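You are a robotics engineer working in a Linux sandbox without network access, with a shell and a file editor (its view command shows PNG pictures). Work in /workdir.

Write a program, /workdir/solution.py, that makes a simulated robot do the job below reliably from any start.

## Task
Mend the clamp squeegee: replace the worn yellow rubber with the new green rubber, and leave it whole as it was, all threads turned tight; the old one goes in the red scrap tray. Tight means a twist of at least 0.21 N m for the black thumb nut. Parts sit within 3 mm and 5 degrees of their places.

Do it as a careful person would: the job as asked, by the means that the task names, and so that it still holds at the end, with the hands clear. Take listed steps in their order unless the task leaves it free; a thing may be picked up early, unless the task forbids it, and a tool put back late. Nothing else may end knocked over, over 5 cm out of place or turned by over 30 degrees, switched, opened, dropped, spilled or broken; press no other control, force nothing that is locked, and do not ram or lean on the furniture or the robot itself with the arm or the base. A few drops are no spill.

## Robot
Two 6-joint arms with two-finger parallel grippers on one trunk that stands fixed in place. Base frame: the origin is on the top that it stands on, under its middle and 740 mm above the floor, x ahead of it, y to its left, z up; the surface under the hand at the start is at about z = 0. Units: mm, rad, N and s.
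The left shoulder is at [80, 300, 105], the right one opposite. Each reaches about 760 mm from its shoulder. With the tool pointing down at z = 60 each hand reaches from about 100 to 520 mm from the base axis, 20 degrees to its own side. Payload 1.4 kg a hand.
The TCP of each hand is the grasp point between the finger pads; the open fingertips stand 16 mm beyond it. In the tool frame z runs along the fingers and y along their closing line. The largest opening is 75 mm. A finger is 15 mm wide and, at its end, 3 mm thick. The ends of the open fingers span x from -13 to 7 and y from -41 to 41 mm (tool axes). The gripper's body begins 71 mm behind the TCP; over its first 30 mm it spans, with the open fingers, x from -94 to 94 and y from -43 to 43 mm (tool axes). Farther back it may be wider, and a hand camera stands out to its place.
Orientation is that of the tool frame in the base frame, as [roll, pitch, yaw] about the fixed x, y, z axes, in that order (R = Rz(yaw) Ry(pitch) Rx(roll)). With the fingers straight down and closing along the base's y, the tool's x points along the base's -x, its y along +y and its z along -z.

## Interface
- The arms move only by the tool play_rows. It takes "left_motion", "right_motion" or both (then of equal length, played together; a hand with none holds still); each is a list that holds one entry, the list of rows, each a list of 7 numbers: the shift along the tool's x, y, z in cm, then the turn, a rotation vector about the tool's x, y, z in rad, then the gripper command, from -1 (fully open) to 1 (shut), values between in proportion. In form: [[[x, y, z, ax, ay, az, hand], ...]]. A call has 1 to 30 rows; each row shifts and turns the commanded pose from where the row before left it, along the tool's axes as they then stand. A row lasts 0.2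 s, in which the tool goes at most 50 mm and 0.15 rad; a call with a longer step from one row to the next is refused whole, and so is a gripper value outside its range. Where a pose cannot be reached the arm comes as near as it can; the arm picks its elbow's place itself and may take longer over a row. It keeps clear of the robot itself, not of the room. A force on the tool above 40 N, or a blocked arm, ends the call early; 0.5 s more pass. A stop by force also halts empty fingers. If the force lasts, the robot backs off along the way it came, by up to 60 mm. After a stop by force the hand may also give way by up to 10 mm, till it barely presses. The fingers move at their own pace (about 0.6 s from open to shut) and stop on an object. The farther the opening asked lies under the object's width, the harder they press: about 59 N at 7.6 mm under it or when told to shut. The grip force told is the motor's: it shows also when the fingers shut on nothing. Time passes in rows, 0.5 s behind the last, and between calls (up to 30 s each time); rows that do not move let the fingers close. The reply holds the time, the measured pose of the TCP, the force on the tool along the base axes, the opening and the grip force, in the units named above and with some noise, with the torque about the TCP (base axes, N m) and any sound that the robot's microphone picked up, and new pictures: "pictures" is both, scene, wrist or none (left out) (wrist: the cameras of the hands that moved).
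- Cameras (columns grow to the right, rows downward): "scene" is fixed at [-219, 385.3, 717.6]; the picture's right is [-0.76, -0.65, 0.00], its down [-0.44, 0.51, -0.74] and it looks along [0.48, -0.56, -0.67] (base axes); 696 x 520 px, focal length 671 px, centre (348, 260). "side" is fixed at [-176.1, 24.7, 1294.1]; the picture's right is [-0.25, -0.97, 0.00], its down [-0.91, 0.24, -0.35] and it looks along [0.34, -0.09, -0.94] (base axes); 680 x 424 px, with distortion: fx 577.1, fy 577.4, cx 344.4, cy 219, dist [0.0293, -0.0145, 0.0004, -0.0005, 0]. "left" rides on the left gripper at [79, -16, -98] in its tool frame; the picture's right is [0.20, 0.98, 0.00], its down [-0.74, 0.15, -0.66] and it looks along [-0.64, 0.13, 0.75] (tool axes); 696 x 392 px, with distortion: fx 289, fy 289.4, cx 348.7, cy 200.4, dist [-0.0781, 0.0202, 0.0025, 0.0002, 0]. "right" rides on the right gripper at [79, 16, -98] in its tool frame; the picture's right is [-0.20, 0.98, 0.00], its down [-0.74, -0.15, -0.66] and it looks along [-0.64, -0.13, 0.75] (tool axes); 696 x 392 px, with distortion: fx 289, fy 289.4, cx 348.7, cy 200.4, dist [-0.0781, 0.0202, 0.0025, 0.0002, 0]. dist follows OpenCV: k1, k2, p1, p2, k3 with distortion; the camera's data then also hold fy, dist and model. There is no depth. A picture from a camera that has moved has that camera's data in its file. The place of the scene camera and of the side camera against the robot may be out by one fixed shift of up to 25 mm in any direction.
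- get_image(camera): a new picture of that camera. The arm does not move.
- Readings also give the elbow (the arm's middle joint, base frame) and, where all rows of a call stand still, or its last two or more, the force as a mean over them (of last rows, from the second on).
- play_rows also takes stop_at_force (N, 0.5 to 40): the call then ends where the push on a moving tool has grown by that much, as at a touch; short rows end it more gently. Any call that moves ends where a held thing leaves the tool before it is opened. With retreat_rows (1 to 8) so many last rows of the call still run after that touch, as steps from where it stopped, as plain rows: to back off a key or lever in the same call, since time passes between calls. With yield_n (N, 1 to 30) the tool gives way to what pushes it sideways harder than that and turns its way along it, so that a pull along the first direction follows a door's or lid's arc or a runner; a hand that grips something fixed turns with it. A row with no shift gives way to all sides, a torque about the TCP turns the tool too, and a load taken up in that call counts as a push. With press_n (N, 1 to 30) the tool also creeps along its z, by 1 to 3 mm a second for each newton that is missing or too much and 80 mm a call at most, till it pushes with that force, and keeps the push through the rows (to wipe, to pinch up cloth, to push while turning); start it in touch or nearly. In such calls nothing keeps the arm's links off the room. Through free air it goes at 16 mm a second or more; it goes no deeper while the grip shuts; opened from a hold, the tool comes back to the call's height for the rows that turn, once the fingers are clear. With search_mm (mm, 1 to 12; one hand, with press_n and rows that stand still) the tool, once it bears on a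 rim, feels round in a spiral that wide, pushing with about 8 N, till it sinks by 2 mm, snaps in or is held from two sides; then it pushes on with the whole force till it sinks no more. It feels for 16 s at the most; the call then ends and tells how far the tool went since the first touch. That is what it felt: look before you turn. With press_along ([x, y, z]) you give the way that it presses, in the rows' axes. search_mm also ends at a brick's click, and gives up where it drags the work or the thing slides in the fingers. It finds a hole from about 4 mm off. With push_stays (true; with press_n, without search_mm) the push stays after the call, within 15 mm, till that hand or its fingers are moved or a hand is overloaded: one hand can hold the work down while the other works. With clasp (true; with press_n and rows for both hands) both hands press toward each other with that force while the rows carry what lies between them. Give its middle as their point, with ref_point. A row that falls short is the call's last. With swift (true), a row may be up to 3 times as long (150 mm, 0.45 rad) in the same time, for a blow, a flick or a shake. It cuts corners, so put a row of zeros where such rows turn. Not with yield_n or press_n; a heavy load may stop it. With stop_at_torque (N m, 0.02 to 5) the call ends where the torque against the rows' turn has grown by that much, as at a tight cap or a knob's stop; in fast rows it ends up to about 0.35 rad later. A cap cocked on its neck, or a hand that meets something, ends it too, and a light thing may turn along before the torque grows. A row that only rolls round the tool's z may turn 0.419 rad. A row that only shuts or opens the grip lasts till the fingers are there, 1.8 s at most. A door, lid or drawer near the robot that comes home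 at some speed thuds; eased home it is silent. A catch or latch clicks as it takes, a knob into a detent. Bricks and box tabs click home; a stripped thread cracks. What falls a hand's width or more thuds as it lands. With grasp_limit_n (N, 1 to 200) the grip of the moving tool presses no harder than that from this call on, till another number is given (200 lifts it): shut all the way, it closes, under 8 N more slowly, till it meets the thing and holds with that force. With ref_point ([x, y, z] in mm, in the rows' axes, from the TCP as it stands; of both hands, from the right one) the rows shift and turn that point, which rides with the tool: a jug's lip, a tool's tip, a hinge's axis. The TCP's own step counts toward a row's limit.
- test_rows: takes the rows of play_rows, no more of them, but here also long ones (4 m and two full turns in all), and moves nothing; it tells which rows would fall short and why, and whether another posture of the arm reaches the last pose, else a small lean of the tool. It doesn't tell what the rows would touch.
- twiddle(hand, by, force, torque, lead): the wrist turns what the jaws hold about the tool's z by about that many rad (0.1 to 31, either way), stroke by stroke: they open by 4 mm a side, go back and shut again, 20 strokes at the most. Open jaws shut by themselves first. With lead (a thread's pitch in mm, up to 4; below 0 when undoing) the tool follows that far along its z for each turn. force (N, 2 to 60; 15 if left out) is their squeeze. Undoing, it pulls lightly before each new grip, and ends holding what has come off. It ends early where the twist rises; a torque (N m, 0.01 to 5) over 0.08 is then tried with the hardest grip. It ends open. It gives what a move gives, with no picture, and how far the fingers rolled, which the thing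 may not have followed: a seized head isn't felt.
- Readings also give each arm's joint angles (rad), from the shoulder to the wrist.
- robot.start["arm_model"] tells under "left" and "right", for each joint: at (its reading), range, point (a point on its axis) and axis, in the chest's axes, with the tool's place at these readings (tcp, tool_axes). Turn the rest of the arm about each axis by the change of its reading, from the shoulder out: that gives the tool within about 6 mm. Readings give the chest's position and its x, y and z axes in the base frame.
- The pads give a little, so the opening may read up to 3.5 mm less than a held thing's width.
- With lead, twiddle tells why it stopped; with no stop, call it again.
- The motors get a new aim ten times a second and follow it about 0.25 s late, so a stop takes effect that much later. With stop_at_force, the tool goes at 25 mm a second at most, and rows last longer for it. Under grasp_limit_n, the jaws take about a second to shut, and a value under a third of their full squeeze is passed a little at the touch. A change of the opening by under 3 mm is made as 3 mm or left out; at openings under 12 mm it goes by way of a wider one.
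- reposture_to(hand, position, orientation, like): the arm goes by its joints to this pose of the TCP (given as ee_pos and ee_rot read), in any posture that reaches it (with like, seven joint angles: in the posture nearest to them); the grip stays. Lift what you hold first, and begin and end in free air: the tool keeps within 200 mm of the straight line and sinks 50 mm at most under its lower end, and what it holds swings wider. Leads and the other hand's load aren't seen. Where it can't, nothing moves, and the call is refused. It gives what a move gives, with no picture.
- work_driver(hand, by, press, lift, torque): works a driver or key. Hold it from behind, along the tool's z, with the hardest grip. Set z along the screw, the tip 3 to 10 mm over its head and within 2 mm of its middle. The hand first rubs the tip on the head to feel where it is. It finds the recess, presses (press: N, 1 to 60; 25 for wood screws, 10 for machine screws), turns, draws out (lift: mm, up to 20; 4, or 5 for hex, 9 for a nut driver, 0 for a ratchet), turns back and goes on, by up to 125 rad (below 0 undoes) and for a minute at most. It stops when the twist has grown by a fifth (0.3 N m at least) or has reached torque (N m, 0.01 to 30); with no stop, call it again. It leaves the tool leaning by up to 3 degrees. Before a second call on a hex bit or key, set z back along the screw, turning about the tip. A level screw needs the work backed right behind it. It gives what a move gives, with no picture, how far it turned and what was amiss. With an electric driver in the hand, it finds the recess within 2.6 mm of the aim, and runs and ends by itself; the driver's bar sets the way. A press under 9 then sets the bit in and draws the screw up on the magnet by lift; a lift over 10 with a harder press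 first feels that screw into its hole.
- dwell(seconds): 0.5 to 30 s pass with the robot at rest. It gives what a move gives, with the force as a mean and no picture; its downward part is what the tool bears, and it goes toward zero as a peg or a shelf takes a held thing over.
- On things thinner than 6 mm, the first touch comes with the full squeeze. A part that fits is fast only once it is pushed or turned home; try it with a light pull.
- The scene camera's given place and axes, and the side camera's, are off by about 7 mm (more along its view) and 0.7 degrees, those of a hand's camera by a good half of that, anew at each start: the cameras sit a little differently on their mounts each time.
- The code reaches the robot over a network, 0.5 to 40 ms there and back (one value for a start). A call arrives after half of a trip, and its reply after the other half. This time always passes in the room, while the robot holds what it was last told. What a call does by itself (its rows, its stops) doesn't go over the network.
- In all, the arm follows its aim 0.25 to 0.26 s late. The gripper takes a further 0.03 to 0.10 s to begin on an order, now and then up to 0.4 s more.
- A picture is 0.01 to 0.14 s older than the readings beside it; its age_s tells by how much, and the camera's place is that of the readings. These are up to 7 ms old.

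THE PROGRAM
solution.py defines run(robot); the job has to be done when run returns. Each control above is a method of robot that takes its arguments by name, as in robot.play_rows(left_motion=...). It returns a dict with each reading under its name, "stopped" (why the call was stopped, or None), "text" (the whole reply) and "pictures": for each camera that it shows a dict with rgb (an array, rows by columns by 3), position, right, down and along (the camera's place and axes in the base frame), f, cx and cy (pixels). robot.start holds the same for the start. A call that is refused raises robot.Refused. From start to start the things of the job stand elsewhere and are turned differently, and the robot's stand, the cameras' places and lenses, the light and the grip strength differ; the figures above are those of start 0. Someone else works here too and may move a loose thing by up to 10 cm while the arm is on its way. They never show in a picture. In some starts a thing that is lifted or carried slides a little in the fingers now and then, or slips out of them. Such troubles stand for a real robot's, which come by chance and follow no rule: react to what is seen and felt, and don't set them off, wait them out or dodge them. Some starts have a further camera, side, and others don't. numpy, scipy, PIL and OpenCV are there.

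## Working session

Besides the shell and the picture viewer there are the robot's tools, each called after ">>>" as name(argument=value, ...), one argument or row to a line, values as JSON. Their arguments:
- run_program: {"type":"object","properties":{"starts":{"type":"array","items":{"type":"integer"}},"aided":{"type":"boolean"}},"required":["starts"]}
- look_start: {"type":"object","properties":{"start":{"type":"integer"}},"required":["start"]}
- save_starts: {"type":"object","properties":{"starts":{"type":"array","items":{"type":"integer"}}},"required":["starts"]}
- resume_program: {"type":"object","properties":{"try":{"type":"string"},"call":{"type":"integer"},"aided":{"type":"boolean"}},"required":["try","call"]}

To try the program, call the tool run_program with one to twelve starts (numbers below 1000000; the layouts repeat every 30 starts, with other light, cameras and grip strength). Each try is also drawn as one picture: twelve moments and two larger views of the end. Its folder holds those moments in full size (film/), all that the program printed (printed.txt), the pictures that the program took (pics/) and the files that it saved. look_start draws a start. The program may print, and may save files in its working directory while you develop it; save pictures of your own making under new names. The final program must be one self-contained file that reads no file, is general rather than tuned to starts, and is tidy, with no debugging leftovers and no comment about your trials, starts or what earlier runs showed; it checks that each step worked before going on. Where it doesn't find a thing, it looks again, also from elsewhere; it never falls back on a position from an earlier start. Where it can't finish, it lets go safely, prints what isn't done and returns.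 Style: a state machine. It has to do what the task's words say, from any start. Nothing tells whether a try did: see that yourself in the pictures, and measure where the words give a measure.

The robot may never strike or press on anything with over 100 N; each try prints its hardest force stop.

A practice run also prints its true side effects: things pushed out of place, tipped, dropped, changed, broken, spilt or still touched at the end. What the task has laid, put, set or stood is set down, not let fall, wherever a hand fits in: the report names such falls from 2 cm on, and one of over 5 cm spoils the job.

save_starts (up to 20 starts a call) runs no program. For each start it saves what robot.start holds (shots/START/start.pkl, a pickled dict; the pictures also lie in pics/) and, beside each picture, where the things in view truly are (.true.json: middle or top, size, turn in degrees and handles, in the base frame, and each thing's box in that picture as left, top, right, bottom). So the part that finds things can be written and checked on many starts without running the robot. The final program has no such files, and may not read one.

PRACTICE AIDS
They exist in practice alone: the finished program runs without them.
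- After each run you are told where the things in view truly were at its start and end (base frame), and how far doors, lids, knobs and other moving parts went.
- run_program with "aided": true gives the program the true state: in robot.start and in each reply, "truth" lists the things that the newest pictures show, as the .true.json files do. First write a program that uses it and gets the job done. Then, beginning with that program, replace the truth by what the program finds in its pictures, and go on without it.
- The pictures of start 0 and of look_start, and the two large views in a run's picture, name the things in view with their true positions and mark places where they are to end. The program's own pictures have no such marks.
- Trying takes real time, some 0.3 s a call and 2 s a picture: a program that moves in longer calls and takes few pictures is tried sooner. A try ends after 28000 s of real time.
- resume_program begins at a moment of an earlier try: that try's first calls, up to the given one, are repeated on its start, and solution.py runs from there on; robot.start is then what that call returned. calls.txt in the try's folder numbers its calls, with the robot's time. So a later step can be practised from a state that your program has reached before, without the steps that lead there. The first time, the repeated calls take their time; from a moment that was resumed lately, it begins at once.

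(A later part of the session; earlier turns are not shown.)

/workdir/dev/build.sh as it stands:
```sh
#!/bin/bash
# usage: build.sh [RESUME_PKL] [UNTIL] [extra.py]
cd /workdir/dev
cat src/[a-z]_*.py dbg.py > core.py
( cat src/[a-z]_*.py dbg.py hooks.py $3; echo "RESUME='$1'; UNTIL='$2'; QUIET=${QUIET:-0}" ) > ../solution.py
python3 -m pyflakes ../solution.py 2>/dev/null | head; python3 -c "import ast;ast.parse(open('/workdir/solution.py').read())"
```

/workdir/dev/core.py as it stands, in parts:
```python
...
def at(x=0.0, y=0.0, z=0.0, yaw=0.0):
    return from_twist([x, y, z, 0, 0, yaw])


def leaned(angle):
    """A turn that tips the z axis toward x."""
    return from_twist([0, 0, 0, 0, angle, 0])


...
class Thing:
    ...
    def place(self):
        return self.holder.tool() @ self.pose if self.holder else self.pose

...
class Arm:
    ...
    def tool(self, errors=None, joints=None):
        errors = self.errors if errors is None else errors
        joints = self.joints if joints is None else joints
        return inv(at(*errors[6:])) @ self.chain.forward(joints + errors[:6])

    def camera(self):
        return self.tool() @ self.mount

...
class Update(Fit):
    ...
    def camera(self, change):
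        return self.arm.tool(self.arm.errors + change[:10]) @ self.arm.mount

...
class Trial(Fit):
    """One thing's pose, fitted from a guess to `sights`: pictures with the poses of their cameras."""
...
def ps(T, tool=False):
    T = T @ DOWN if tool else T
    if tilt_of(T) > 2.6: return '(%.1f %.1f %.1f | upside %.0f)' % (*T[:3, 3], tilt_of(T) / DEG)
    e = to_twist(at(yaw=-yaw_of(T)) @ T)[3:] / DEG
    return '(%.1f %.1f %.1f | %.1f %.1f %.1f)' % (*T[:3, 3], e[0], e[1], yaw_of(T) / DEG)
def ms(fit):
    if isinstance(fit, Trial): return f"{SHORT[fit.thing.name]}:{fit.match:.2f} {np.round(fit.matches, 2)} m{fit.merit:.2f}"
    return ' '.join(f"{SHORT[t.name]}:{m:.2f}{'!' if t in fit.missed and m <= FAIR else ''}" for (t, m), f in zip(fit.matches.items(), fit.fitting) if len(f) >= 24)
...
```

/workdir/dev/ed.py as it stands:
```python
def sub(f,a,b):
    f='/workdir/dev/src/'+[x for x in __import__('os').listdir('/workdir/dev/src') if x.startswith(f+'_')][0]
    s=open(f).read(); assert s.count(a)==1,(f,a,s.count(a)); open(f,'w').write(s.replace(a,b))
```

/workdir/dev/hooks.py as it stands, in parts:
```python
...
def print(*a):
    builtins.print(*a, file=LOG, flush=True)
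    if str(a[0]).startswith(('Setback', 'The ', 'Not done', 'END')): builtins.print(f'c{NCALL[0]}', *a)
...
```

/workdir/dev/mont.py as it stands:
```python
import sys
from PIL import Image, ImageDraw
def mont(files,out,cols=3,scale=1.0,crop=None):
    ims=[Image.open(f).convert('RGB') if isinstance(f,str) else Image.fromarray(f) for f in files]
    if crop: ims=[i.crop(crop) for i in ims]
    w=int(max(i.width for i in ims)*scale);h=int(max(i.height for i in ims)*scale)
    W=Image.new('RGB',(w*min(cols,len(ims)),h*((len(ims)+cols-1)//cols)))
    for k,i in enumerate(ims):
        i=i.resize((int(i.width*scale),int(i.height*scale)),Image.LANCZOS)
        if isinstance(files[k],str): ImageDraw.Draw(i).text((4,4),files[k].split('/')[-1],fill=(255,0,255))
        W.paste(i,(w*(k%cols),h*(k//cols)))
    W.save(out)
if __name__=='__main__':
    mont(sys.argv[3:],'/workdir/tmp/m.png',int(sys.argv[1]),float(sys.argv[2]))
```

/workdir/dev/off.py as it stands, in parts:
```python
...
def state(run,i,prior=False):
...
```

```bash
cd /workdir/dev && cat src/e_scene.py; python3 mont.py 2 1.0 ../runs/027_start93/fit/020.jpg ../runs/027_start93/fit/021.jpg ../runs/027_start93/fit/022.jpg ../runs/027_start93/fit/026.jpg
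```

```text
# ---------------------------------------------------------------- what the cameras tell

NARROW, WIDE, WIDEST = (8, 4, 2.5), (20, 12, 6, 3, 2.5), (40, 30, 20, 12, 8, 4, 2.5)   # search windows, pixels
SEARCH_AREA = (-230, 150, -440, 440)
Edges = namedtuple('Edges', 'points pixels normals weights contrast noise kinds')


def spot(sights, marks, area, yaws, cell, count=1):
    """The likeliest poses of a pattern of marks within an area, in the frame of the cameras' poses.

    The pictures are laid flat at each mark's height, and the pattern is tried at every place and yaw.
    """
    reach = int(max(norm(np.array(face)[:, :2]).max() for _, face in marks) / cell) + 8
    xs, ys = [np.arange(low - reach * cell, high + reach * cell, cell) for low, high in (area[:2], area[2:])]
    ground = np.dstack(np.meshgrid(xs, ys))
    plans = []
    for material, face in marks:
        votes, voters = 0, 0
        for view, camera in sights:
            points = apply(inv(camera), np.insert(ground, 2, face[0][2], axis=2))
            pixels = view.project(points)
            shown = view.sees(pixels) & (points[..., 2] > 20)
            votes += shown * (1.3 * looks_like(view.colours(pixels), material, view.level) - 0.3)
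            voters += shown
        plans.append(np.float32(votes / np.maximum(voters, 1)))
    best, best_yaw = -np.inf, 0
    for yaw in yaws:
        score = 0
        for plan, (_, face) in zip(plans, marks):
            stencil = np.zeros((2 * reach + 1,) * 2, np.float32)
            cv2.fillPoly(stencil, [np.int32(16 * (apply(at(yaw=yaw), face)[:, :2] / cell + reach))], 1, shift=4)
            rim = cv2.dilate(stencil, np.ones((9, 9), np.uint8)) - stencil
            score += cv2.matchTemplate(plan, stencil - 0.6 * rim, cv2.TM_CCORR) / stencil.sum() / len(marks)
        best, best_yaw = np.maximum(best, score), np.where(score > best, yaw, best_yaw)
    found = []
    for _ in range(count):
        row, column = np.unravel_index(np.argmax(best), best.shape)
        if best[row, column] > 0.1:
            found.append(at(xs[column + reach], ys[row + reach], 0, best_yaw[row, column]))
        cv2.circle(best, (int(column), int(row)), int(18 / cell), -1, -1)
    return found


def footprint(points, margin):
    hull = cv2.convexHull(np.float32(points[:, :2]))
    return cv2.convexHull(np.float32(hull + circle(0, 0, 0, margin)[::3, :2]).reshape(-1, 2))


class Scene:
    """The things on the board, and where they are thought to be."""

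    def __init__(self):
        self.board, self.handle, self.tray, self.bar = Board(), Handle(), Tray(), Bar()
        self.old = Rubber('worn rubber', at(z=PLATE_TOP), 'yellow')
        self.new = Rubber('new rubber', at(-20, 335, PLATE_TOP, np.pi / 2), 'green')
        self.nuts = [Nut('right nut', STUDS[0]), Nut('left nut', STUDS[1])]
        self.things = [self.board, self.handle, self.tray, self.old, self.new, self.bar, *self.nuts]

    def on_studs(self, part):
        holes = apply(inv(self.handle.pose) @ part.place(), part.holes)
        near = np.hypot(holes[:, 0], abs(holes[:, 1]) - STUDS[1]) < 4.5
        return bool(near.all() and holes[:, 2].max() < STUD_TOP - 0.5)

    def riders(self):
        """The parts that go wherever the handle goes."""
        return [part for part in self.things if isinstance(part, Part) and not part.holder and self.on_studs(part)]

    def jostle(self):
        """Allow for the squeegee's play between its cleats after it was touched."""
        self.handle.unsettle(1.2, 0, 0, 0.6)
        for part in self.riders():
            part.unsettle(0.25, 0, 0, 0.15)

    def floor(self, part, points, margin):
        """The height of the highest thing but `part` within `margin` of the points, as seen from above."""
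        outline = footprint(points, margin)
        bodies = [apply(thing.place(), shape.vertices) for thing in self.things if thing is not part
                  for shape in thing.shapes if not shape.hollow]
        return max([0.0] + [body[:, 2].max() for body in bodies
                            if cv2.intersectConvexConvex(outline, cv2.convexHull(np.float32(body[:, :2])))[0] > 0])

    def room(self, part, points):
        return np.min([thing.distance(points) for thing in self.things if thing is not part], axis=0)

    def find_edges(self, view, thing, poses, window):
        """A thing's visible outline points, and the edges that the picture has near them."""
        pieces = [Edges(np.zeros((0, 3)), np.zeros((0, 2)), np.zeros((0, 2)), [], [], [], np.zeros(0, str))]
        for shape in thing.showing(inv(poses[thing])[:3, 3], (inv(poses[thing]) @ poses[self.board])[:3, 2]):
            points, pixels, normals = shape.outline(view, poses[thing])
            if not len(points):
                continue
            shown = view.sees(pixels[None])[0]
            for other, pose in poses.items():
                eye, targets = inv(pose)[:3, 3], apply(inv(pose) @ poses[thing], points)
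                if other is thing and shape.solid and shape.inner == 'any':   # no edge shows against more of the same
                    targets = 2 * targets - eye
                for cover in other.shapes:
                    if cover.solid and cover is not shape and not (shape.hollow and other is thing):
                        shown &= ~cover.covers(eye, targets, -0.4 if other is thing else 0.6)
            if shown.any():
                points, pixels, normals = points[shown], pixels[shown], normals[shown]
                offsets, quality, contrast = view.find_edges(pixels, normals, shape.inner, shape.outer, window)
                weights = quality * (quality > 0.2) / shape.noise ** 2
                pieces.append(Edges(points, pixels + offsets[:, None] * normals, normals, weights, contrast,
                                    [shape.noise] * len(points), [shape.kind] * len(points)))
        return Edges(*map(np.concatenate, zip(*pieces)))


def misfit(view, edges, pose):
    """By how many pixels the points miss their edges, and how that varies with a twist in the camera's axes."""
    seen = apply(pose, edges.points)
    miss, *nudged = [((view.project(seen + nudge) - edges.pixels) * edges.normals).sum(1)
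                     for nudge in (0, *1e-3 * np.eye(3))]
    pull = (np.array(nudged) - miss).T * 1e3
    return miss, np.c_[pull, np.cross(seen, pull)]


class Fit:
    """The `change` of some unknowns that lays outlines best on edges; `root` is a root of their covariance."""

    def __init__(self, root, windows):
        state = np.zeros(len(root))
        for window in windows:
            self.edges = self.measure(root @ state, window)
            trust = 0.15 * np.concatenate([edges.weights for edges in self.edges])
            for tolerance in (window / 2, window / 4, window / 5):
                miss, slopes = map(np.concatenate, zip(*self.linearise(root @ state)))
                slopes = slopes @ root
                weighted = slopes.T * trust / (1 + (miss / max(tolerance, 0.7)) ** 2) ** 2
                information = weighted @ slopes + np.eye(len(root))
                state = state - np.linalg.solve(information, weighted @ miss + state)
        self.change, self.doubt, self.strain = root @ state, root @ np.linalg.solve(information, root.T), state @ state
        self.fitting = [(abs(miss) < 0.5 + 1.5 * edges.noise) & (edges.weights > 0)
                        for edges, (miss, _) in zip(self.edges, self.linearise(self.change))]

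    def measure(self, change, window):
        """The edges near each outline."""
        raise NotImplementedError

    def linearise(self, change):
        """For each outline, by how many pixels its points miss their edges and how that varies with `change`."""
        raise NotImplementedError


class Update(Fit):
    """The arm's errors and all things' poses, fitted to one picture of its hand camera."""

    def __init__(self, scene, arm, view, windows):
        self.scene, self.arm, self.view, self.riders = scene, arm, view, scene.riders()
        self.blocks = {thing: slice(10 + 6 * k, 16 + 6 * k) for k, thing in enumerate(scene.things)}
        doubts = [arm.grown_doubt(), *(thing.doubt for thing in scene.things)]
        super().__init__(block_diag(*map(np.linalg.cholesky, doubts)), windows)
        self.matches = {thing: thing.judge(edges.points, edges.kinds, fitting) if len(fitting) >= ENOUGH_POINTS else 0.0
                        for thing, edges, fitting in zip(scene.things, self.edges, self.fitting)}
        self.missed = [thing for thing, fitting in zip(scene.things, self.fitting)
                       if len(fitting) >= 2 * ENOUGH_POINTS and fitting.mean() < 0.3]
        self.merit = sum(map(sum, self.fitting)) - self.strain

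    @classmethod
    def best(cls, scene, arm, view):
        return max((cls(scene, arm, view, windows) for windows in (NARROW, WIDE)), key=lambda fit: fit.merit)

    def camera(self, change):
        return self.arm.tool(self.arm.errors + change[:10]) @ self.arm.mount

    def poses(self, change):
        poses = {thing: thing.pose @ from_twist(change[block]) for thing, block in self.blocks.items()}
        shift = poses[self.scene.handle] @ inv(self.scene.handle.pose)
        return {thing: shift @ pose if thing in self.riders else pose for thing, pose in poses.items()}

    def in_camera(self, change):
        camera = self.camera(change)
        return {thing: inv(self.arm.mount if thing.holder else camera) @ pose
                for thing, pose in self.poses(change).items()}

    def measure(self, change, window):
        poses = self.in_camera(change)
        return [self.scene.find_edges(self.view, thing, poses, window) for thing in self.scene.things]

    def linearise(self, change):
        camera, poses = self.camera(change), self.in_camera(change)
        motion = np.array([to_twist(inv(camera) @ self.camera(change[:10] + nudge)) for nudge in 1e-5 * np.eye(10)]) * 1e5
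        for thing, edges in zip(self.scene.things, self.edges):
            miss, slope = misfit(self.view, edges, poses[thing])
            slopes = np.zeros((len(miss), len(change)))
            for body in (thing, self.scene.handle) if thing in self.riders else (thing,):
                slopes[:, self.blocks[body]] = slope @ adjoint(poses[body])
            if not thing.holder:
                slopes[:, :10] = -slope @ motion.T
            yield miss, slopes

    def accept(self):
        for thing, match in self.matches.items():
            thing.match, thing.lost = match, match <= FAIR and (thing.lost or thing in self.missed)
        seen = [thing for thing in self.scene.things if thing.seen]
        if any(not thing.holder for thing in seen):
            self.arm.errors, self.arm.doubt = self.arm.errors + self.change[:10], self.doubt[:10, :10]
            self.arm.sighted_at = self.arm.joints
        if any(thing in self.riders for thing in seen):
            seen.append(self.scene.handle)
        for thing, block in self.blocks.items():
            if thing in seen:
                thing.doubt = self.doubt[block, block]
            else:
                self.change[block] = 0
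        for thing, pose in self.poses(self.change).items():
            thing.pose = from_twist(to_twist(pose))


class Trial(Fit):
    """One thing's pose, fitted from a guess to `sights`: pictures with the poses of their cameras."""

    def __init__(self, scene, sights, thing, guess, deviations, windows=WIDE):
        self.scene, self.sights, self.thing, self.guess, self.deviations = scene, sights, thing, guess, deviations
        super().__init__(np.linalg.cholesky(spread(guess, *deviations)), windows)
        self.place = guess @ from_twist(self.change)
        self.matches = [thing.judge(edges.points, edges.kinds, fitting)
                        for edges, fitting in zip(self.edges, self.fitting) if len(fitting) >= ENOUGH_POINTS]
        self.match = np.mean(self.matches or [0])
        if isinstance(thing, Part):   # it cannot be sunk into the handle, however well it fits there
            body = np.vstack(np.linspace(thing.corners, thing.corners * [1, -1, 1], 5))
            self.match *= ramp(scene.handle.distance(apply(self.place, body)), -9, -3.5)
        clearness = [edges.contrast @ fitting / (len(fitting) + ENOUGH_POINTS)
                     for edges, fitting in zip(self.edges, self.fitting)]
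        self.merit = np.mean(clearness) * (self.match + 0.1) ** 2 * (0.87 if slant_of(self.place) > 0.2 else 1)

    def edges_at(self, place, window):
        scene, thing = self.scene, self.thing
        places = {other: place if other is thing else other.place() for other in scene.things}
        return [scene.find_edges(view, thing, {other: inv(camera) @ pose for other, pose in places.items()}, window)
                for view, camera in self.sights]

    def measure(self, change, window):
        return self.edges_at(self.guess @ from_twist(change), window)

    def linearise(self, change):
        for (view, camera), edges in zip(self.sights, self.edges):
            pose = inv(camera) @ self.guess @ from_twist(change)
            miss, slope = misfit(view, edges, pose)
            yield miss, slope @ adjoint(pose)

    def nudged(self):
        """The trial anew, after a shift by a few millimetres to where most of the outline lies on edges."""
        guess = max((at(x, y) @ self.place for x, y in product(np.linspace(-6, 6, 9), repeat=2)),
                    key=lambda place: sum(edges.contrast.sum() for edges in self.edges_at(place, 2)))
        return Trial(self.scene, self.sights, self.thing, guess, self.deviations, NARROW[1:])

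    def accept(self):
        thing = self.thing
        thing.pose = from_twist(to_twist(inv(thing.holder.tool()) @ self.place if thing.holder else self.place))
        thing.doubt, thing.match, thing.lost = self.doubt, self.match, False


def best_first(trials):
    """The trials, best first, with the most promising also tried nudged."""
    ranked = sorted(trials, key=lambda trial: -trial.merit)
    if ranked[0].match < 0.9:
        ranked += [trial.nudged() for trial in ranked[:6]]
    return sorted(ranked, key=lambda trial: -trial.merit)


def leading_places(trials):
    places = [trial.place for trial in trials[:30]]
    return [place for k, place in enumerate(places) if not count_near(place, places[:k])][:10]


class Search:
    """The hunt for a thing, in every posture and all over the board, through one picture after the other."""

    def __init__(self, scene, thing):
        self.scene, self.thing = scene, thing
        self.sights, self.leads, self.best = [], [thing.pose], None

    def guesses(self):
        """Poses in which it would rest under the patches that look like it in the latest picture."""
        thing, is_nut = self.thing, isinstance(self.thing, Nut)
        yaws = [0] if is_nut else np.arctan2(-thing.pose[0, 1], thing.pose[1, 1]) + np.arange(-90, 90, 3) * DEG
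        tried = [(nut.place() @ nut.middle, 20) for nut in self.scene.nuts if is_nut and nut is not thing and not nut.lost]
        for height, mark in product((BOARD_TOP, BAR_TOP), thing.marks):
            sights = [(view, at(z=-height) @ camera) for view, camera in self.sights[-1:]]
            for place in spot(sights, [mark], SEARCH_AREA, yaws, 3.0, count=4):
                if all(norm((place - other)[:2, 3]) > radius for other, radius in tried):
                    tried.append((place, 5))
                    floor = self.scene.floor(thing, apply(place, np.array(mark[1]) * 0.4), 1)
                    floor = min(floor, STUD_TOP - 3) if isinstance(thing, Part) else BOARD_TOP
                    for posture in thing.postures:
                        yield thing.resting(place @ posture, *(place @ thing.middle)[:2, 3], floor)

    def fit(self, sights, guesses):
        return best_first(Trial(self.scene, sights, self.thing, guess, self.thing.leeway(guess)) for guess in guesses)

    def add(self, view, camera):
        """Take in one more picture; returns the trial that fits the last three best."""
        view.hide_beyond(camera, SEARCH_AREA)
        self.sights.append((view, camera))
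        trials = self.fit(self.sights[-1:], [*self.leads, *self.guesses()])
        if len(self.sights) > 1:
            trials = self.fit(self.sights[-3:], self.leads + leading_places(trials))
        self.leads, self.best = leading_places(trials), trials[0]
        return self.best

    def is_over(self):
        """Two pictures have to agree; the longer it takes, the poorer a match will do."""
        return len(self.best.matches) > 1 and self.best.match > max(0.55, 0.78 - 0.02 * len(self.sights))
```

View /workdir/tmp/m.png

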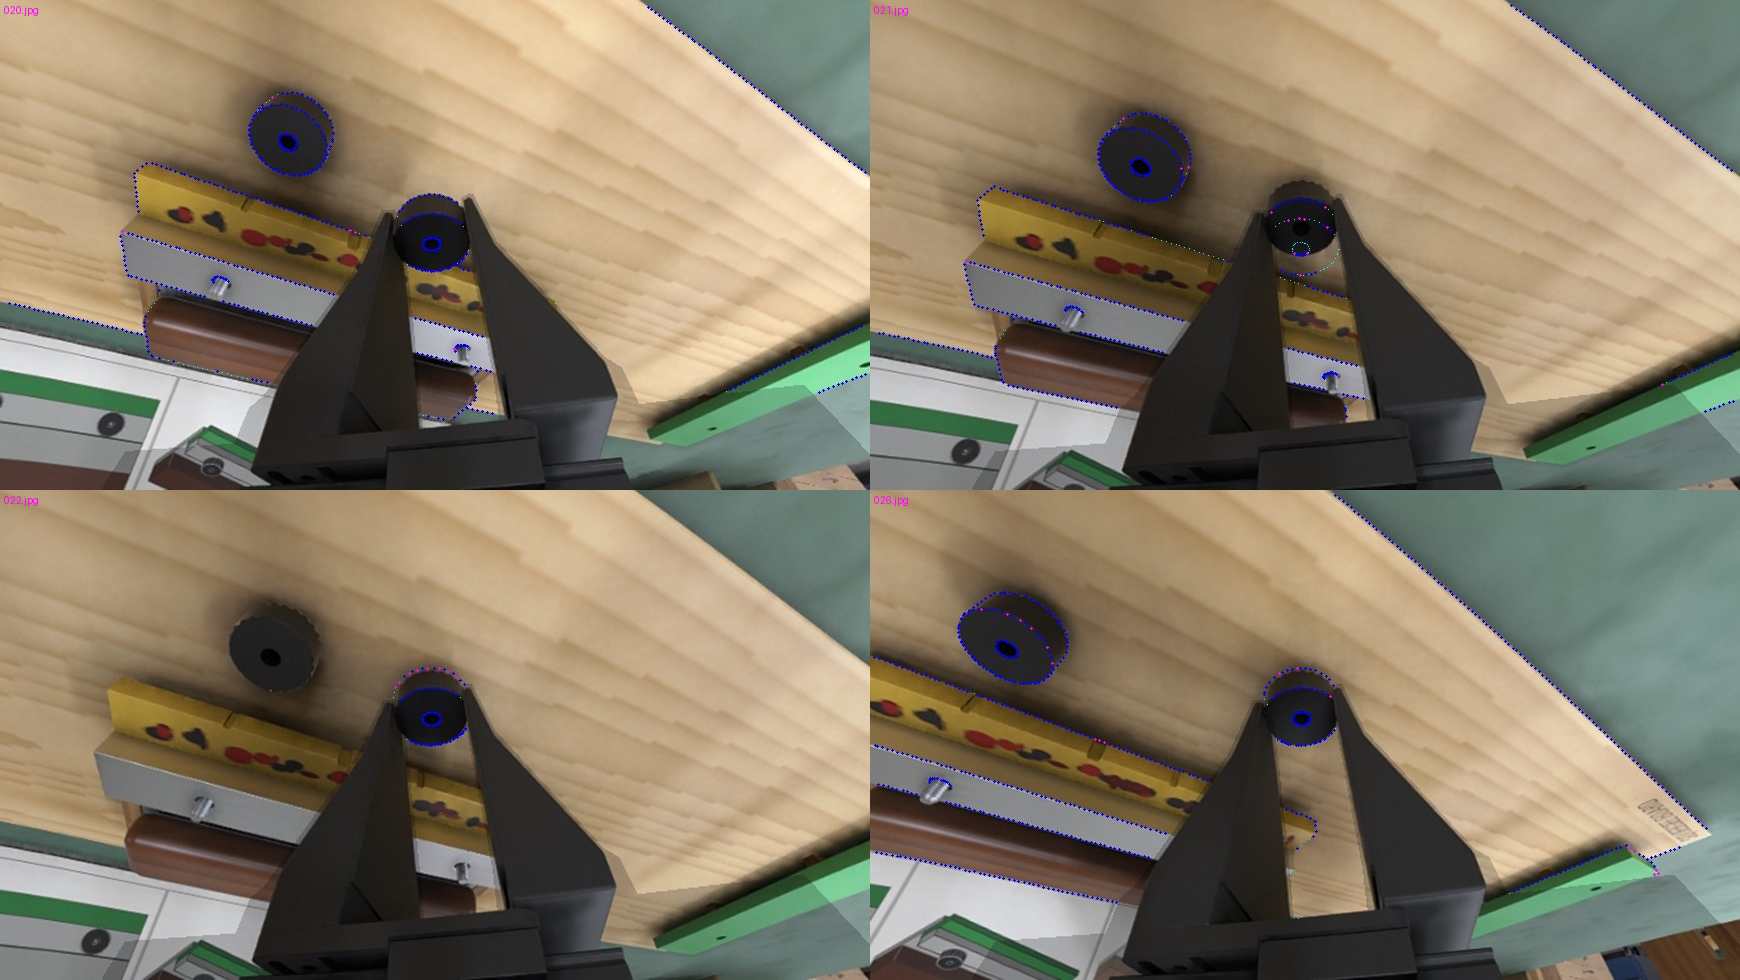

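```bash
cd /workdir/dev && cat off.py dbg.py && cat src/a_geom.py src/d_arm.py
```

```text
from core import *
from scipy.optimize import least_squares
from mont import mont
class Fake:
    def __init__(s,n): s.start=pickle.load(open(f'/workdir/shots/{n%30}/start.pkl','rb'))
_f={}
def state(run,i,prior=False):
    f=pickle.load(open(f'/workdir/runs/{run}/fit/{i:03d}.pkl','rb'))
    n=int(run.split('start')[1].split('_')[0])%30
    n=n if n<20 else 0
    if n not in _f: _f[n]=Fake(n)
    J=Job(_f[n]); A=getattr(J,f['side']); A.joints,A.errors,A.mount,A.width=f['joints'],f['errors'].copy(),f['mount'],f['width']; A.plan=A.sighted_at=A.joints
    A.reply=dict(pictures={f['side']:f['pic']}); A.doubt=np.diag((A.ERROR_DRIFT*2+1e-4)**2)
    for t in J.things:
        P,held,m=f['things'][t.name]; t.pose=P
        if held: t.holder=A; A.load=t; t.pose=inv(A.tool())@P; t.doubt=t.spread(1,1,1,1); t.conform(A.width)
    if prior:
        p=f['prior']; A.errors,A.doubt,A.sighted_at=p['errors'],p['doubt'],p['sighted_at']
        for t in J.things: t.pose,t.doubt=p['things'][t.name]
    return J,A,A.view()
def rays(v,U):
    K=np.array([[v.focal[0],0,v.centre[0]],[0,v.focal[1],v.centre[1]],[0,0,1]])
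    n=cv2.undistortPointsIter(np.array(U,float).reshape(-1,1,2),K,np.array(v.dist,float),None,None,(3,30,1e-9)).reshape(-1,2);return np.c_[n,np.ones(len(n))]

def crop(fit,thing,r=45,s=4):
    im=overlay(fit,s); c=fit.view.project(apply(fit.in_camera(fit.change)[thing],thing.corners.mean(0)))
    im=cv2.copyMakeBorder(im,r*s,r*s,r*s,r*s,cv2.BORDER_CONSTANT); x,y=np.int32(np.clip(c,0,fit.view.size-1)*s)
    im=im[y:y+2*r*s,x:x+2*r*s].copy(); cv2.putText(im,'%.2f'%fit.matches[thing],(4,16),0,.55,(255,255,255),2); return im
def sheet(ims,cols=5):
    ims=list(ims)+[np.zeros_like(ims[0])]*(-len(ims)%cols)
    cv2.imwrite('/workdir/tmp/m.png',np.vstack([np.hstack(ims[i:i+cols]) for i in range(0,len(ims),cols)])[...,::-1])

# ---- development hooks
import pickle, os, time, copy
np.set_printoptions(precision=2, suppress=True, linewidth=220)
U6 = np.array([1, 1, 1, 1 / DEG, 1 / DEG, 1 / DEG])
FITS = []
SHORT = {'board': 'B', 'handle': 'H', 'scrap tray': 'T', 'worn rubber': 'old', 'new rubber': 'new', 'clamp bar': 'bar', 'right nut': 'n0', 'left nut': 'n1'}
def ps(T, tool=False):
    T = T @ DOWN if tool else T
    if tilt_of(T) > 2.6: return '(%.1f %.1f %.1f | upside %.0f)' % (*T[:3, 3], tilt_of(T) / DEG)
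    e = to_twist(at(yaw=-yaw_of(T)) @ T)[3:] / DEG
    return '(%.1f %.1f %.1f | %.1f %.1f %.1f)' % (*T[:3, 3], e[0], e[1], yaw_of(T) / DEG)
def ms(fit):
    if isinstance(fit, Trial): return f"{SHORT[fit.thing.name]}:{fit.match:.2f} {np.round(fit.matches, 2)} m{fit.merit:.2f}"
    return ' '.join(f"{SHORT[t.name]}:{m:.2f}{'!' if t in fit.missed and m <= FAIR else ''}" for (t, m), f in zip(fit.matches.items(), fit.fitting) if len(f) >= 24)
def overlay(fit, s=1.25, k=-1):
    trial = isinstance(fit, Trial); view = fit.sights[k][0] if trial else fit.view
    im = cv2.resize(np.clip(view.rgb * np.where(view.hidden > 0, 0.8, 1)[..., None], 0, 255).astype(np.uint8), None, fx=s, fy=s, interpolation=cv2.INTER_CUBIC)
    parts = list(zip(fit.edges, fit.linearise(fit.change), fit.fitting))
    for f, (miss, _), fitting in [parts[k]] if trial else parts:
        for u, n, w, e, ok in zip(f[1], f[2], f[3], miss, fitting):
            p = u + n * e
            cv2.circle(im, tuple(np.int32((p + .5) * s)), 0 if w == 0 else 1, (0, 255, 255) if w == 0 else (0, 0, 255) if ok else (255, 0, 255), -1)
    return im
def snap(fit, arm, prior, image):
    n = len(FITS); FITS.append(None)
    os.makedirs('fit', exist_ok=True)
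    pickle.dump(dict(side=arm.side, pic=arm.reply['pictures'][arm.side], tool=arm.tool(), mount=arm.mount, width=arm.width, prior=prior,
                     joints=arm.joints, errors=arm.errors, things={t.name: (t.place(), bool(t.holder), t.match) for t in fit.scene.things}), open(f'fit/{n:03d}.pkl', 'wb'))
    cv2.imwrite(f'fit/{n:03d}.jpg', image[..., ::-1], [1, 92])
    return n
"""Mend the clamp squeegee: swap its worn yellow rubber for the new green one.

All places are kept in the board's frame: the origin lies on the table top, under the middle
between the two studs; x points to the handle's grip, y along the studs, z up (mm, rad).
The hand cameras tie the arms to that frame by fitting the parts' outlines to their pictures.
"""
from collections import namedtuple
from contextlib import suppress
from enum import Enum
from itertools import islice, product

import cv2
import numpy as np
from scipy import ndimage
from scipy.linalg import block_diag
from scipy.spatial import ConvexHull
from scipy.spatial.transform import Rotation

DEG = np.pi / 180


class Setback(Exception):
    """A step did not work out; `thing` is what has to be looked for before it is tried again."""

    def __init__(self, trouble, thing=None):
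        super().__init__(f'the {thing.name} {trouble}' if thing else trouble)
        self.thing = thing


# ---------------------------------------------------------------- rigid transforms

def rigid(position, rotation):
    pose = np.eye(4)
    pose[:3, :3], pose[:3, 3] = rotation, position
    return pose


def from_twist(twist):
    return rigid(twist[:3], cv2.Rodrigues(np.array(twist[3:], float))[0])


def to_twist(pose):
    return np.r_[pose[:3, 3], Rotation.from_matrix(pose[:3, :3]).as_rotvec()]


def at(x=0.0, y=0.0, z=0.0, yaw=0.0):
    return from_twist([x, y, z, 0, 0, yaw])


def leaned(angle):
    """A turn that tips the z axis toward x."""
    return from_twist([0, 0, 0, 0, angle, 0])


def inv(pose):
    return rigid(-pose[:3, :3].T @ pose[:3, 3], pose[:3, :3].T)


def adjoint(pose):
    """The matrix that turns a twist in the pose's own axes into one in the outer axes."""
    rotation = pose[:3, :3]
    return np.block([[rotation, np.cross(pose[:3, 3], rotation.T).T], [np.zeros((3, 3)), rotation]])


def spread(pose, xy, z, tilt, yaw):
    """A covariance of a pose, from deviations along the outer axes in mm and degrees."""
    axes = np.kron(np.eye(2), pose[:3, :3])
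    return axes.T @ np.diag(np.square([xy, xy, z, tilt * DEG, tilt * DEG, yaw * DEG]) + 1e-10) @ axes


def apply(pose, points):
    return np.asarray(points) @ pose[:3, :3].T + pose[:3, 3]


def yaw_of(pose):
    return np.arctan2(pose[1, 0] - pose[0, 1], pose[0, 0] + pose[1, 1])


def tilt_of(pose):
    return np.arccos(np.clip(pose[2, 2], -1, 1))


def slant_of(pose):
    """0 where its z axis is upright or level, 1 half way between."""
    return abs(np.sin(2 * tilt_of(pose)))


def tipped(pose):
    """How far its z axis is tipped toward x; upside down counts as tipped that way."""
    return wrap(np.arctan2(pose[0, 2], pose[2, 2]) - 1) + 1


def raised(pose, height):
    """The pose, lifted to that height if it is lower."""
    return at(z=max(0.0, height - pose[2, 3])) @ pose


def wrap(angle):
    return (angle + np.pi) % (2 * np.pi) - np.pi


def norm(vectors):
    return np.linalg.norm(vectors, axis=-1)


def unit(vectors):
    return vectors / norm(vectors)[..., None]


def count_near(pose, others):
    """How many of the other poses are all but the same as this one."""
    return sum(norm(to_twist(inv(other) @ pose) * [1, 1, 1, 40, 40, 40]) < 6 for other in others)


DOWN = np.diag([-1.0, 1.0, -1.0, 1.0])   # the tool pointing down, its camera looking along +x


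# ---------------------------------------------------------------- the arms

class Chain:
    """The joints of one arm, as the robot describes them."""

    def __init__(self, model, chest):
        self.used = [i for i, axis in enumerate(model['axis']) if norm(axis) > 0.5]
        self.home = np.array(model['at'])[self.used]
        self.low, self.high = np.array(model['range'])[self.used].T + [[0.03], [-0.03]]
        self.points = apply(chest, np.array(model['point'])[self.used])
        axes = np.array(model['axis'])[self.used] @ chest[:3, :3].T
        self.axes = unit(axes)
        tool_axes = Rotation.from_matrix(np.array(model['tool_axes']).T).as_matrix()
        self.tool = chest @ rigid(model['tcp'], tool_axes)

    def forward(self, joints, with_jacobian=False):
        pose, axes, points = np.eye(4), [], []
        for axis, point, turn in zip(self.axes, self.points, joints - self.home):
            axes.append(pose[:3, :3] @ axis)
            points.append(apply(pose, point))
            rotation = cv2.Rodrigues(axis * turn)[0]
            pose = pose @ rigid(point - rotation @ point, rotation)
        pose = pose @ self.tool
        if with_jacobian:
            return pose, np.c_[np.cross(axes, pose[:3, 3] - np.array(points)), axes].T
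        return pose

    def inverse(self, goal, joints, offsets=0.0):
        """Joint readings for a pose; at a joint's limit the tool leans rather than miss the place."""
        weight = np.array([1, 1, 1, 40, 40, 40])
        for _ in range(40):
            pose, jacobian = self.forward(joints + offsets, True)
            turn = Rotation.from_matrix(goal[:3, :3] @ pose[:3, :3].T).as_rotvec()
            error = np.r_[goal[:3, 3] - pose[:3, 3], turn] * weight
            free = np.ones(6, bool)
            for _ in range(2):
                part = jacobian * weight[:, None] * free
                step = np.linalg.solve(part.T @ part + 4 * np.eye(6), part.T @ error)
                free = ~(((joints <= self.low) & (step < 0)) | ((joints >= self.high) & (step > 0)))
            joints = np.clip(joints + step / max(1, abs(step).max() / 0.25), self.low, self.high)
            if abs(step).max() < 2e-5:
                break
        return joints


# The outline of the finger on the tool's +y side, y counted from its pad.
FINGER = np.array([[-43.1, 1.66, -27.35], [-7.1, -0.19, 13.56], [4.59, 0.32, 15.41],
                   [5.75, 2.74, 14.96], [5.95, 7.5, -12.71], [6.12, 25.0, -55.0]])
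FINGER_ROOT = np.array([[7.0, 27.0, -58.0], [7.0, 28.0, -75.0], [-60.0, 0.0, -75.0]])
HAND_BODY = box(-94, 94, -43, 43, -150, -71)
FULL_OPENING = 75.0
SHIVER = np.array([1, 1, -1, 1, 1, 1])


def fingers(points, opening):
    """Points of one finger, placed on both."""
    return [(points + [0, opening / 2, 0]) * [1, side, 1] for side in (-1, 1)]


def hand_points(opening):
    """Points on the edges of the fingers and on the camera, which are what may run into things."""
    edge = np.vstack([[-92, 0, -52], FINGER[0], [-11, 0, 16], [6, 0, 16], FINGER[3:]])
    camera = [(x, y, z) for x, z in ((88, -93), (102, -107)) for y in range(-30, 31, 10)]
    return np.vstack([*fingers(np.vstack(np.linspace(edge[:-1], edge[1:], 10)), opening), camera])


class Arm:
    """One arm: where its tool truly is on the board, and how to bring it somewhere else.

    `errors` holds the six joints' offsets from their readings, then the board's x, y, z and yaw
    in the base frame. `lag` is how far each joint's command is ahead of the joint by friction.
    """
    ERROR_START = np.r_[np.full(6, 2.5 * DEG), 20, 20, 1.5, 2 * DEG]
    ERROR_DRIFT = np.r_[np.array([0.2, 0.1, 0.1, 0.12, 0.15, 0.1]) * DEG, 0.1, 0.1, 0.1, 0]

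    def __init__(self, robot, side):
        self.robot, self.side = robot, side
        start = robot.start
        self.chain = Chain(start['arm_model'][side], rigid(start['chest position'], np.array(start['chest axes']).T))
        self.assume_board(at())
        self.friction = np.array([0.25, 0.55, 0.47, 0.3, 0.32, 0.38]) * DEG
        self.lag, self.unsure = np.zeros(6), 30.0
        self.opening = FULL_OPENING
        self.note(start)
        self.command = self.plan = self.rest = self.sighted_at = self.joints
        self.load = None
        self.mount = inv(self.chain.forward(self.joints)) @ View(start['pictures'][side]).told_pose

    def note(self, reply):
        """Take in the readings of a reply."""
        def reading(name):
            return np.array(reply[f'{self.side}_{name}'])
        pose = rigid(reading('ee_pos'), Rotation.from_euler('xyz', reading('ee_rot')).as_matrix())
        self.joints = self.chain.inverse(pose, reading('joint angles')[self.chain.used])
        self.width, self.force, self.twist = float(reading('grip_width')), reading('ft_force'), reading('moment')[2]
        self.reply = reply
        return reply

    def tool(self, errors=None, joints=None):
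        errors = self.errors if errors is None else errors
        joints = self.joints if joints is None else joints
        return inv(at(*errors[6:])) @ self.chain.forward(joints + errors[:6])

    def camera(self):
        return self.tool() @ self.mount

    def joints_for(self, pose, near):
        return self.chain.inverse(at(*self.errors[6:]) @ pose, near, self.errors[:6])

    def aim(self):
        return self.tool(joints=self.plan)

    def assume_board(self, pose):
        self.errors = np.r_[np.zeros(6), pose[:3, 3], yaw_of(pose)]
        self.doubt = np.diag(self.ERROR_START ** 2)

    def grown_doubt(self):
        """The covariance of `errors`, which grows with the way gone since the last picture."""
        way = norm((self.joints - self.sighted_at) * [1, 1, 1, 1, 1, 0.3])
        return self.doubt + np.diag(np.square(self.ERROR_DRIFT * (0.7 + min(way, 2))))

    def is_out(self):
        return abs(self.plan - self.rest).max() > 0.15

    def grips(self):
        return -4.5 < self.width - self.load.span(inv(self.load.pose)) < 14

    def way_to(self, pose):
        """From the arm's foot to a place, as seen from above."""
        return pose[:2, 3] - apply(inv(at(*self.errors[6:])), self.chain.points[0])[:2]

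    def is_handy(self, pose):
        return 150 < norm(self.way_to(pose)) < 440

    def bearing(self, pose):
        """The direction on the board from the arm's foot to a place: the middle of the wrist's range."""
        return np.arctan2(*self.way_to(pose)[::-1])

    def heading(self, pose):
        """A tool pose's yaw, counted so that it does not jump within the wrist's range."""
        return self.bearing(pose) + wrap(yaw_of(pose @ DOWN) - self.bearing(pose))

    def between(self, start, goal, step, turn):
        """Tool poses on the straight way from `start` to `goal`, at most that far apart."""
        ends = [np.r_[pose[:3, 3], self.heading(pose), to_twist(at(yaw=-self.heading(pose)) @ pose @ DOWN)[3:]]
                for pose in (start, goal)]
        way = ends[1] - ends[0]
        count = int(np.ceil(max(1, norm(way[:3]) / step, norm(way[3:]) / turn)))
        return [at(*row[:4]) @ from_twist([0, 0, 0, *row[4:]]) @ DOWN for row in np.linspace(*ends, count + 1)[1:]]

    def reaches(self, pose, lean=1.5 * DEG):
        """Whether the tool gets there, leaning by no more than that.

        It has to stay clear of the arm's own foot, of the other arm and of the leaflet that leans behind the board.
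        """
        if norm(self.way_to(pose)) < 140 or (apply(pose, HAND_BODY) @ [1, 0, -0.85]).max() > 135:
            return False
        near = np.r_[self.bearing(pose) + self.errors[9], self.rest[1:]]
        joints = self.joints_for(pose, near)
        miss = to_twist(inv(pose) @ self.tool(joints=joints))
        sideways = abs(self.chain.forward(joints)[1, 3] - self.chain.points[0, 1])
        return bool(norm(miss[:3]) < 3 and norm(miss[3:]) < lean and sideways < 460)

    def reaches_with_load(self, goal):
        return self.reaches(goal @ inv(self.load.pose))

    def overhang(self, goal):
        """How far the fingertips stand out below the load when that is at its goal."""
        hand = apply(goal @ inv(self.load.pose), hand_points(self.width))
        return max(0.0, apply(goal, self.load.corners)[:, 2].min() - hand[:, 2].min())

    def view(self):
        """The hand camera's picture, with the fingers masked."""
        if self.side not in self.reply['pictures']:
            self.reply = dict(self.reply, pictures=self.robot.get_image(camera=self.side)['pictures'])
        view = View(self.reply['pictures'][self.side])
        body = np.array([[7, -70, -66], [7, 0, -66], [7, 70, -66], [7, 70, -95], [7, -70, -95]])
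        for outline in [*fingers(np.vstack([FINGER, FINGER_ROOT]), self.width), body]:
            corners = view.project(apply(inv(self.mount), outline)).round().astype(np.int32)
            cv2.fillPoly(view.hidden, [corners], 255)
        view.hidden = cv2.dilate(view.hidden, np.ones((5, 5), np.uint8))
        return view

    def calibrate_mount(self):
        """Find how the camera sits on the hand from the outline of the fingers."""
        view = self.view()
        view.hidden[:] = 0
        counts = [20, 5, 2, 10, 20]
        piece = np.repeat(np.arange(5), counts)
        share = np.concatenate([np.arange(1, n + 1) / (n + 1) for n in counts])[:, None]
        points, ahead = [np.vstack(fingers(FINGER[piece] + part * np.diff(FINGER, axis=0)[piece], self.width))
                         for part in (share, share + 0.01)]
        sides = np.repeat([-1, 1], len(piece))[:, None]
        scale = np.array([3, 3, 3, 0.003, 0.003, 0.003])
        told = inv(self.chain.forward(self.joints)) @ view.told_pose

        def pixels(shift, which=points):
            return view.project(apply(inv(told @ from_twist(shift * scale)), which))

        shift = np.zeros(6)
        for window in (28, 16, 8, 4, 3):
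            normals = unit(pixels(shift, ahead) - pixels(shift))[:, ::-1] * [1, -1] * sides
            offsets, quality, _ = view.find_edges(pixels(shift), normals, 'black', '~black', window)
            found = pixels(shift) + offsets[:, None] * normals
            for _ in range(4):
                misses = ((pixels(shift) - found) * normals).sum(1)
                slopes = np.array([((pixels(shift + nudge) - pixels(shift)) * normals).sum(1) * 1e3
                                   for nudge in 1e-3 * np.eye(6)])
                weighted = slopes * 2 * (quality > 0.3) / (1 + (4 * misses / window) ** 2) ** 2
                shift = shift - np.linalg.solve(weighted @ slopes.T + np.eye(6), weighted @ misses + shift)
        self.mount = told @ from_twist(shift * scale)
        return np.mean((quality > 0.3) & (abs(misses) < 0.8))

    def play(self, commands, opening=None, rest=1, look=False, **options):
        """Send the joints through `commands`; returns why the robot stopped early, if it did."""
        self.opening = self.opening if opening is None else opening
        grip = float(np.clip(1 - 2 * self.opening / FULL_OPENING, -1, 1))
        poses = [self.chain.forward(self.command)]
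        for last, joints in zip([self.command, *commands], commands):
            twist = to_twist(inv(poses[-1]) @ self.chain.forward(joints)) / (3 if options.get('swift') else 1)
            count = 1 + int(max(norm(twist[:3]) / 46, norm(twist[3:]) / 0.14))
            poses += map(self.chain.forward, np.linspace(last, joints, count + 1)[1:])
        steps = [to_twist(inv(a) @ b) for a, b in zip(poses, poses[1:])] + [np.zeros(6)] * rest
        rows = [[*(step * [.1, .1, .1, 1, 1, 1]).tolist(), grip] for step in steps]
        self.command = commands[-1] if len(commands) else self.command
        for first in range(0, len(rows), 30):
            pictures = 'wrist' if look and first + 30 >= len(rows) else 'none'
            motion = {f'{self.side}_motion': [rows[first:first + 30]]}
            reply = self.note(self.robot.play_rows(**motion, pictures=pictures, **options))
            if reply['stopped'] or 'out of reach' in reply['text']:
                return reply['stopped'] or 'fell short of its aim'
        return None

    def route(self, goals, step, turn):
        """Commands along straight lines through the goals, ahead by what friction holds back."""
        commands = []
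        for start, goal in zip([self.aim(), *goals], goals):
            for pose in self.between(start, goal, step, turn):
                joints = self.joints_for(pose, self.plan)
                self.lag = np.clip(self.lag + 3 * (joints - self.plan), -self.friction, self.friction)
                self.plan = joints
                commands.append(joints + self.lag)
        return commands

    def resync(self, scatter=6.0):
        """In free air, learn from where the joints came to rest where the command stands."""
        share = self.unsure / (self.unsure + scatter)
        self.plan = self.plan + share * (self.joints - self.plan)
        self.command = self.plan + self.lag
        self.unsure *= 1 - share

    def move(self, *goals, step=25.0, turn=0.11, settle=False, free=True, **options):
        """Go through the goals. To settle, a fading shiver then frees the joints of their friction."""
        before = self.plan
        commands = self.route(goals, step, turn)
        self.unsure += 0.2 + 15 * np.sum((self.plan - before)[:5] ** 2)
        if settle:
            commands += [self.plan + (-1) ** k * size * self.friction * SHIVER
                         for k, size in enumerate(np.linspace(2.6, 0, 10))]
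            self.lag = np.zeros(6)
        stopped = self.play(commands, **options)
        if stopped:   # the robot's command now stands where the joints do
            self.command = self.plan = self.joints
            self.lag, self.unsure = np.zeros(6), 100.0
            if 'stop_at_torque' not in options:
                raise Setback(f'the {self.side} arm {stopped}')
        elif free:
            self.resync(1.0 if settle else 6.0)
        return stopped

    def grip(self, opening, **options):
        self.move(opening=opening, free=False, **options)
```

```bash
cd /workdir/dev && export OMP_NUM_THREADS=1 OPENBLAS_NUM_THREADS=1 && cat > t_slide.py <<'EOF'
from off import *
J,A,v=state('027_start93',21,prior=True)
n=A.load
print('in hand',ps(n.grasp@n.pose),'place',ps(n.place()))
for name,sh in [('0',at()),('x7',at(7)),('x-7',at(-7)),('z4',at(z=4)),('z6',at(z=6)),('z9',at(z=9))]:
  for lee in ((3,3,5,2),(1.5,3,3,2),(8,8,5,2)):
    t=Trial(J,[(v,A.camera())],n,A.tool()@sh@n.pose,lee)
    print(name,lee,ms(t),ps(t.place),'strain %.1f'%t.strain)
EOF
python3 t_slide.py
```

```text
in hand (0.2 -0.2 -0.4 | -0.6 -0.2 -131.5) place (-70.0 14.5 15.5 | -0.0 0.2 -94.2)
0 (3, 3, 5, 2) n1:0.29 [0.29] m0.14 (-68.6 13.9 16.7 | -1.7 0.3 -94.3) strain 0.5
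0 (1.5, 3, 3, 2) n1:0.30 [0.3] m0.16 (-69.5 14.1 17.7 | -0.4 0.4 -94.3) strain 0.7
0 (8, 8, 5, 2) n1:0.13 [0.13] m0.01 (-69.6 10.5 18.1 | 0.4 0.6 -94.3) strain 0.4
x7 (3, 3, 5, 2) n1:0.96 [0.96] m3.74 (-75.9 10.9 14.0 | -1.8 -2.8 -94.3) strain 0.8
x7 (1.5, 3, 3, 2) n1:0.94 [0.94] m3.48 (-75.9 11.1 14.1 | -1.1 -1.9 -94.2) strain 1.2
x7 (8, 8, 5, 2) n1:1.00 [1.] m4.43 (-72.8 12.5 10.3 | -0.1 -1.5 -94.2) strain 0.7
x-7 (3, 3, 5, 2) n1:0.33 [0.33] m0.16 (-65.4 15.6 13.5 | -0.4 2.1 -94.3) strain 1.8
x-7 (1.5, 3, 3, 2) n1:0.30 [0.3] m0.11 (-64.8 17.2 12.7 | 0.6 1.7 -94.3) strain 2.3
x-7 (8, 8, 5, 2) n1:0.29 [0.29] m0.13 (-65.0 15.0 13.0 | -0.4 0.8 -94.2) strain 0.3
z4 (3, 3, 5, 2) n1:1.00 [1.] m4.50 (-71.8 13.1 9.2 | 0.6 -0.8 -94.2) strain 1.2
z4 (1.5, 3, 3, 2) n1:1.00 [1.] m4.39 (-71.0 13.6 8.3 | 1.0 0.2 -94.2) strain 2.1
z4 (8, 8, 5, 2) n1:1.00 [1.] m4.46 (-71.7 13.1 9.1 | 0.6 -0.8 -94.3) strain 0.2
z6 (3, 3, 5, 2) n1:1.00 [1.] m4.38 (-71.3 13.4 8.6 | 0.9 -0.4 -94.3) strain 0.5
z6 (1.5, 3, 3, 2) n1:1.00 [1.] m4.41 (-70.7 13.8 7.9 | 1.1 0.3 -94.2) strain 0.9
z6 (8, 8, 5, 2) n1:1.00 [1.] m4.47 (-71.6 13.2 8.9 | 0.7 -0.7 -94.3) strain 0.1
z9 (3, 3, 5, 2) n1:1.00 [1.] m4.45 (-70.5 13.7 7.6 | 1.5 -0.0 -94.2) strain 0.3
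z9 (1.5, 3, 3, 2) n1:1.00 [1.] m4.40 (-70.2 14.0 7.2 | 1.2 0.4 -94.2) strain 0.4
z9 (8, 8, 5, 2) n1:1.00 [1.] m4.43 (-71.4 13.3 8.7 | 0.8 -0.5 -94.3) strain 0.2
```

```bash
cd /workdir/dev && cat > e1.py <<'EOF'
from ed import sub
sub('c', """        shifts = [at(x) for x in (0, -7, 7, -16, 16, -26, 26)] + [leaned(turn) for turn in (-0.2, 0.2, -0.45, 0.45)]
        return [shift @ self.pose for shift in shifts]
""", """        shifts = [*map(at, (0, -7, 7, -16, 16, -26, 26)), at(z=6), *map(leaned, (-0.2, 0.2, -0.45, 0.45))]
        return [shift @ self.pose for shift in shifts]
""")
EOF
python3 e1.py && sed -i 's/^SEED, CHANCE = 2,.*/SEED, CHANCE = 3, {"bar": 0.7, "new": 0.6, "old": 0.5, "n0": 0.5, "n1": 0.5}/' x3.py && head -3 x3.py && ./build.sh "" "" x3.py
```

```text
# random deliberate drops
SEED, CHANCE = 3, {"bar": 0.7, "new": 0.6, "old": 0.5, "n0": 0.5, "n1": 0.5}
RNG, JOB, DONE = [None], [None], set()
```

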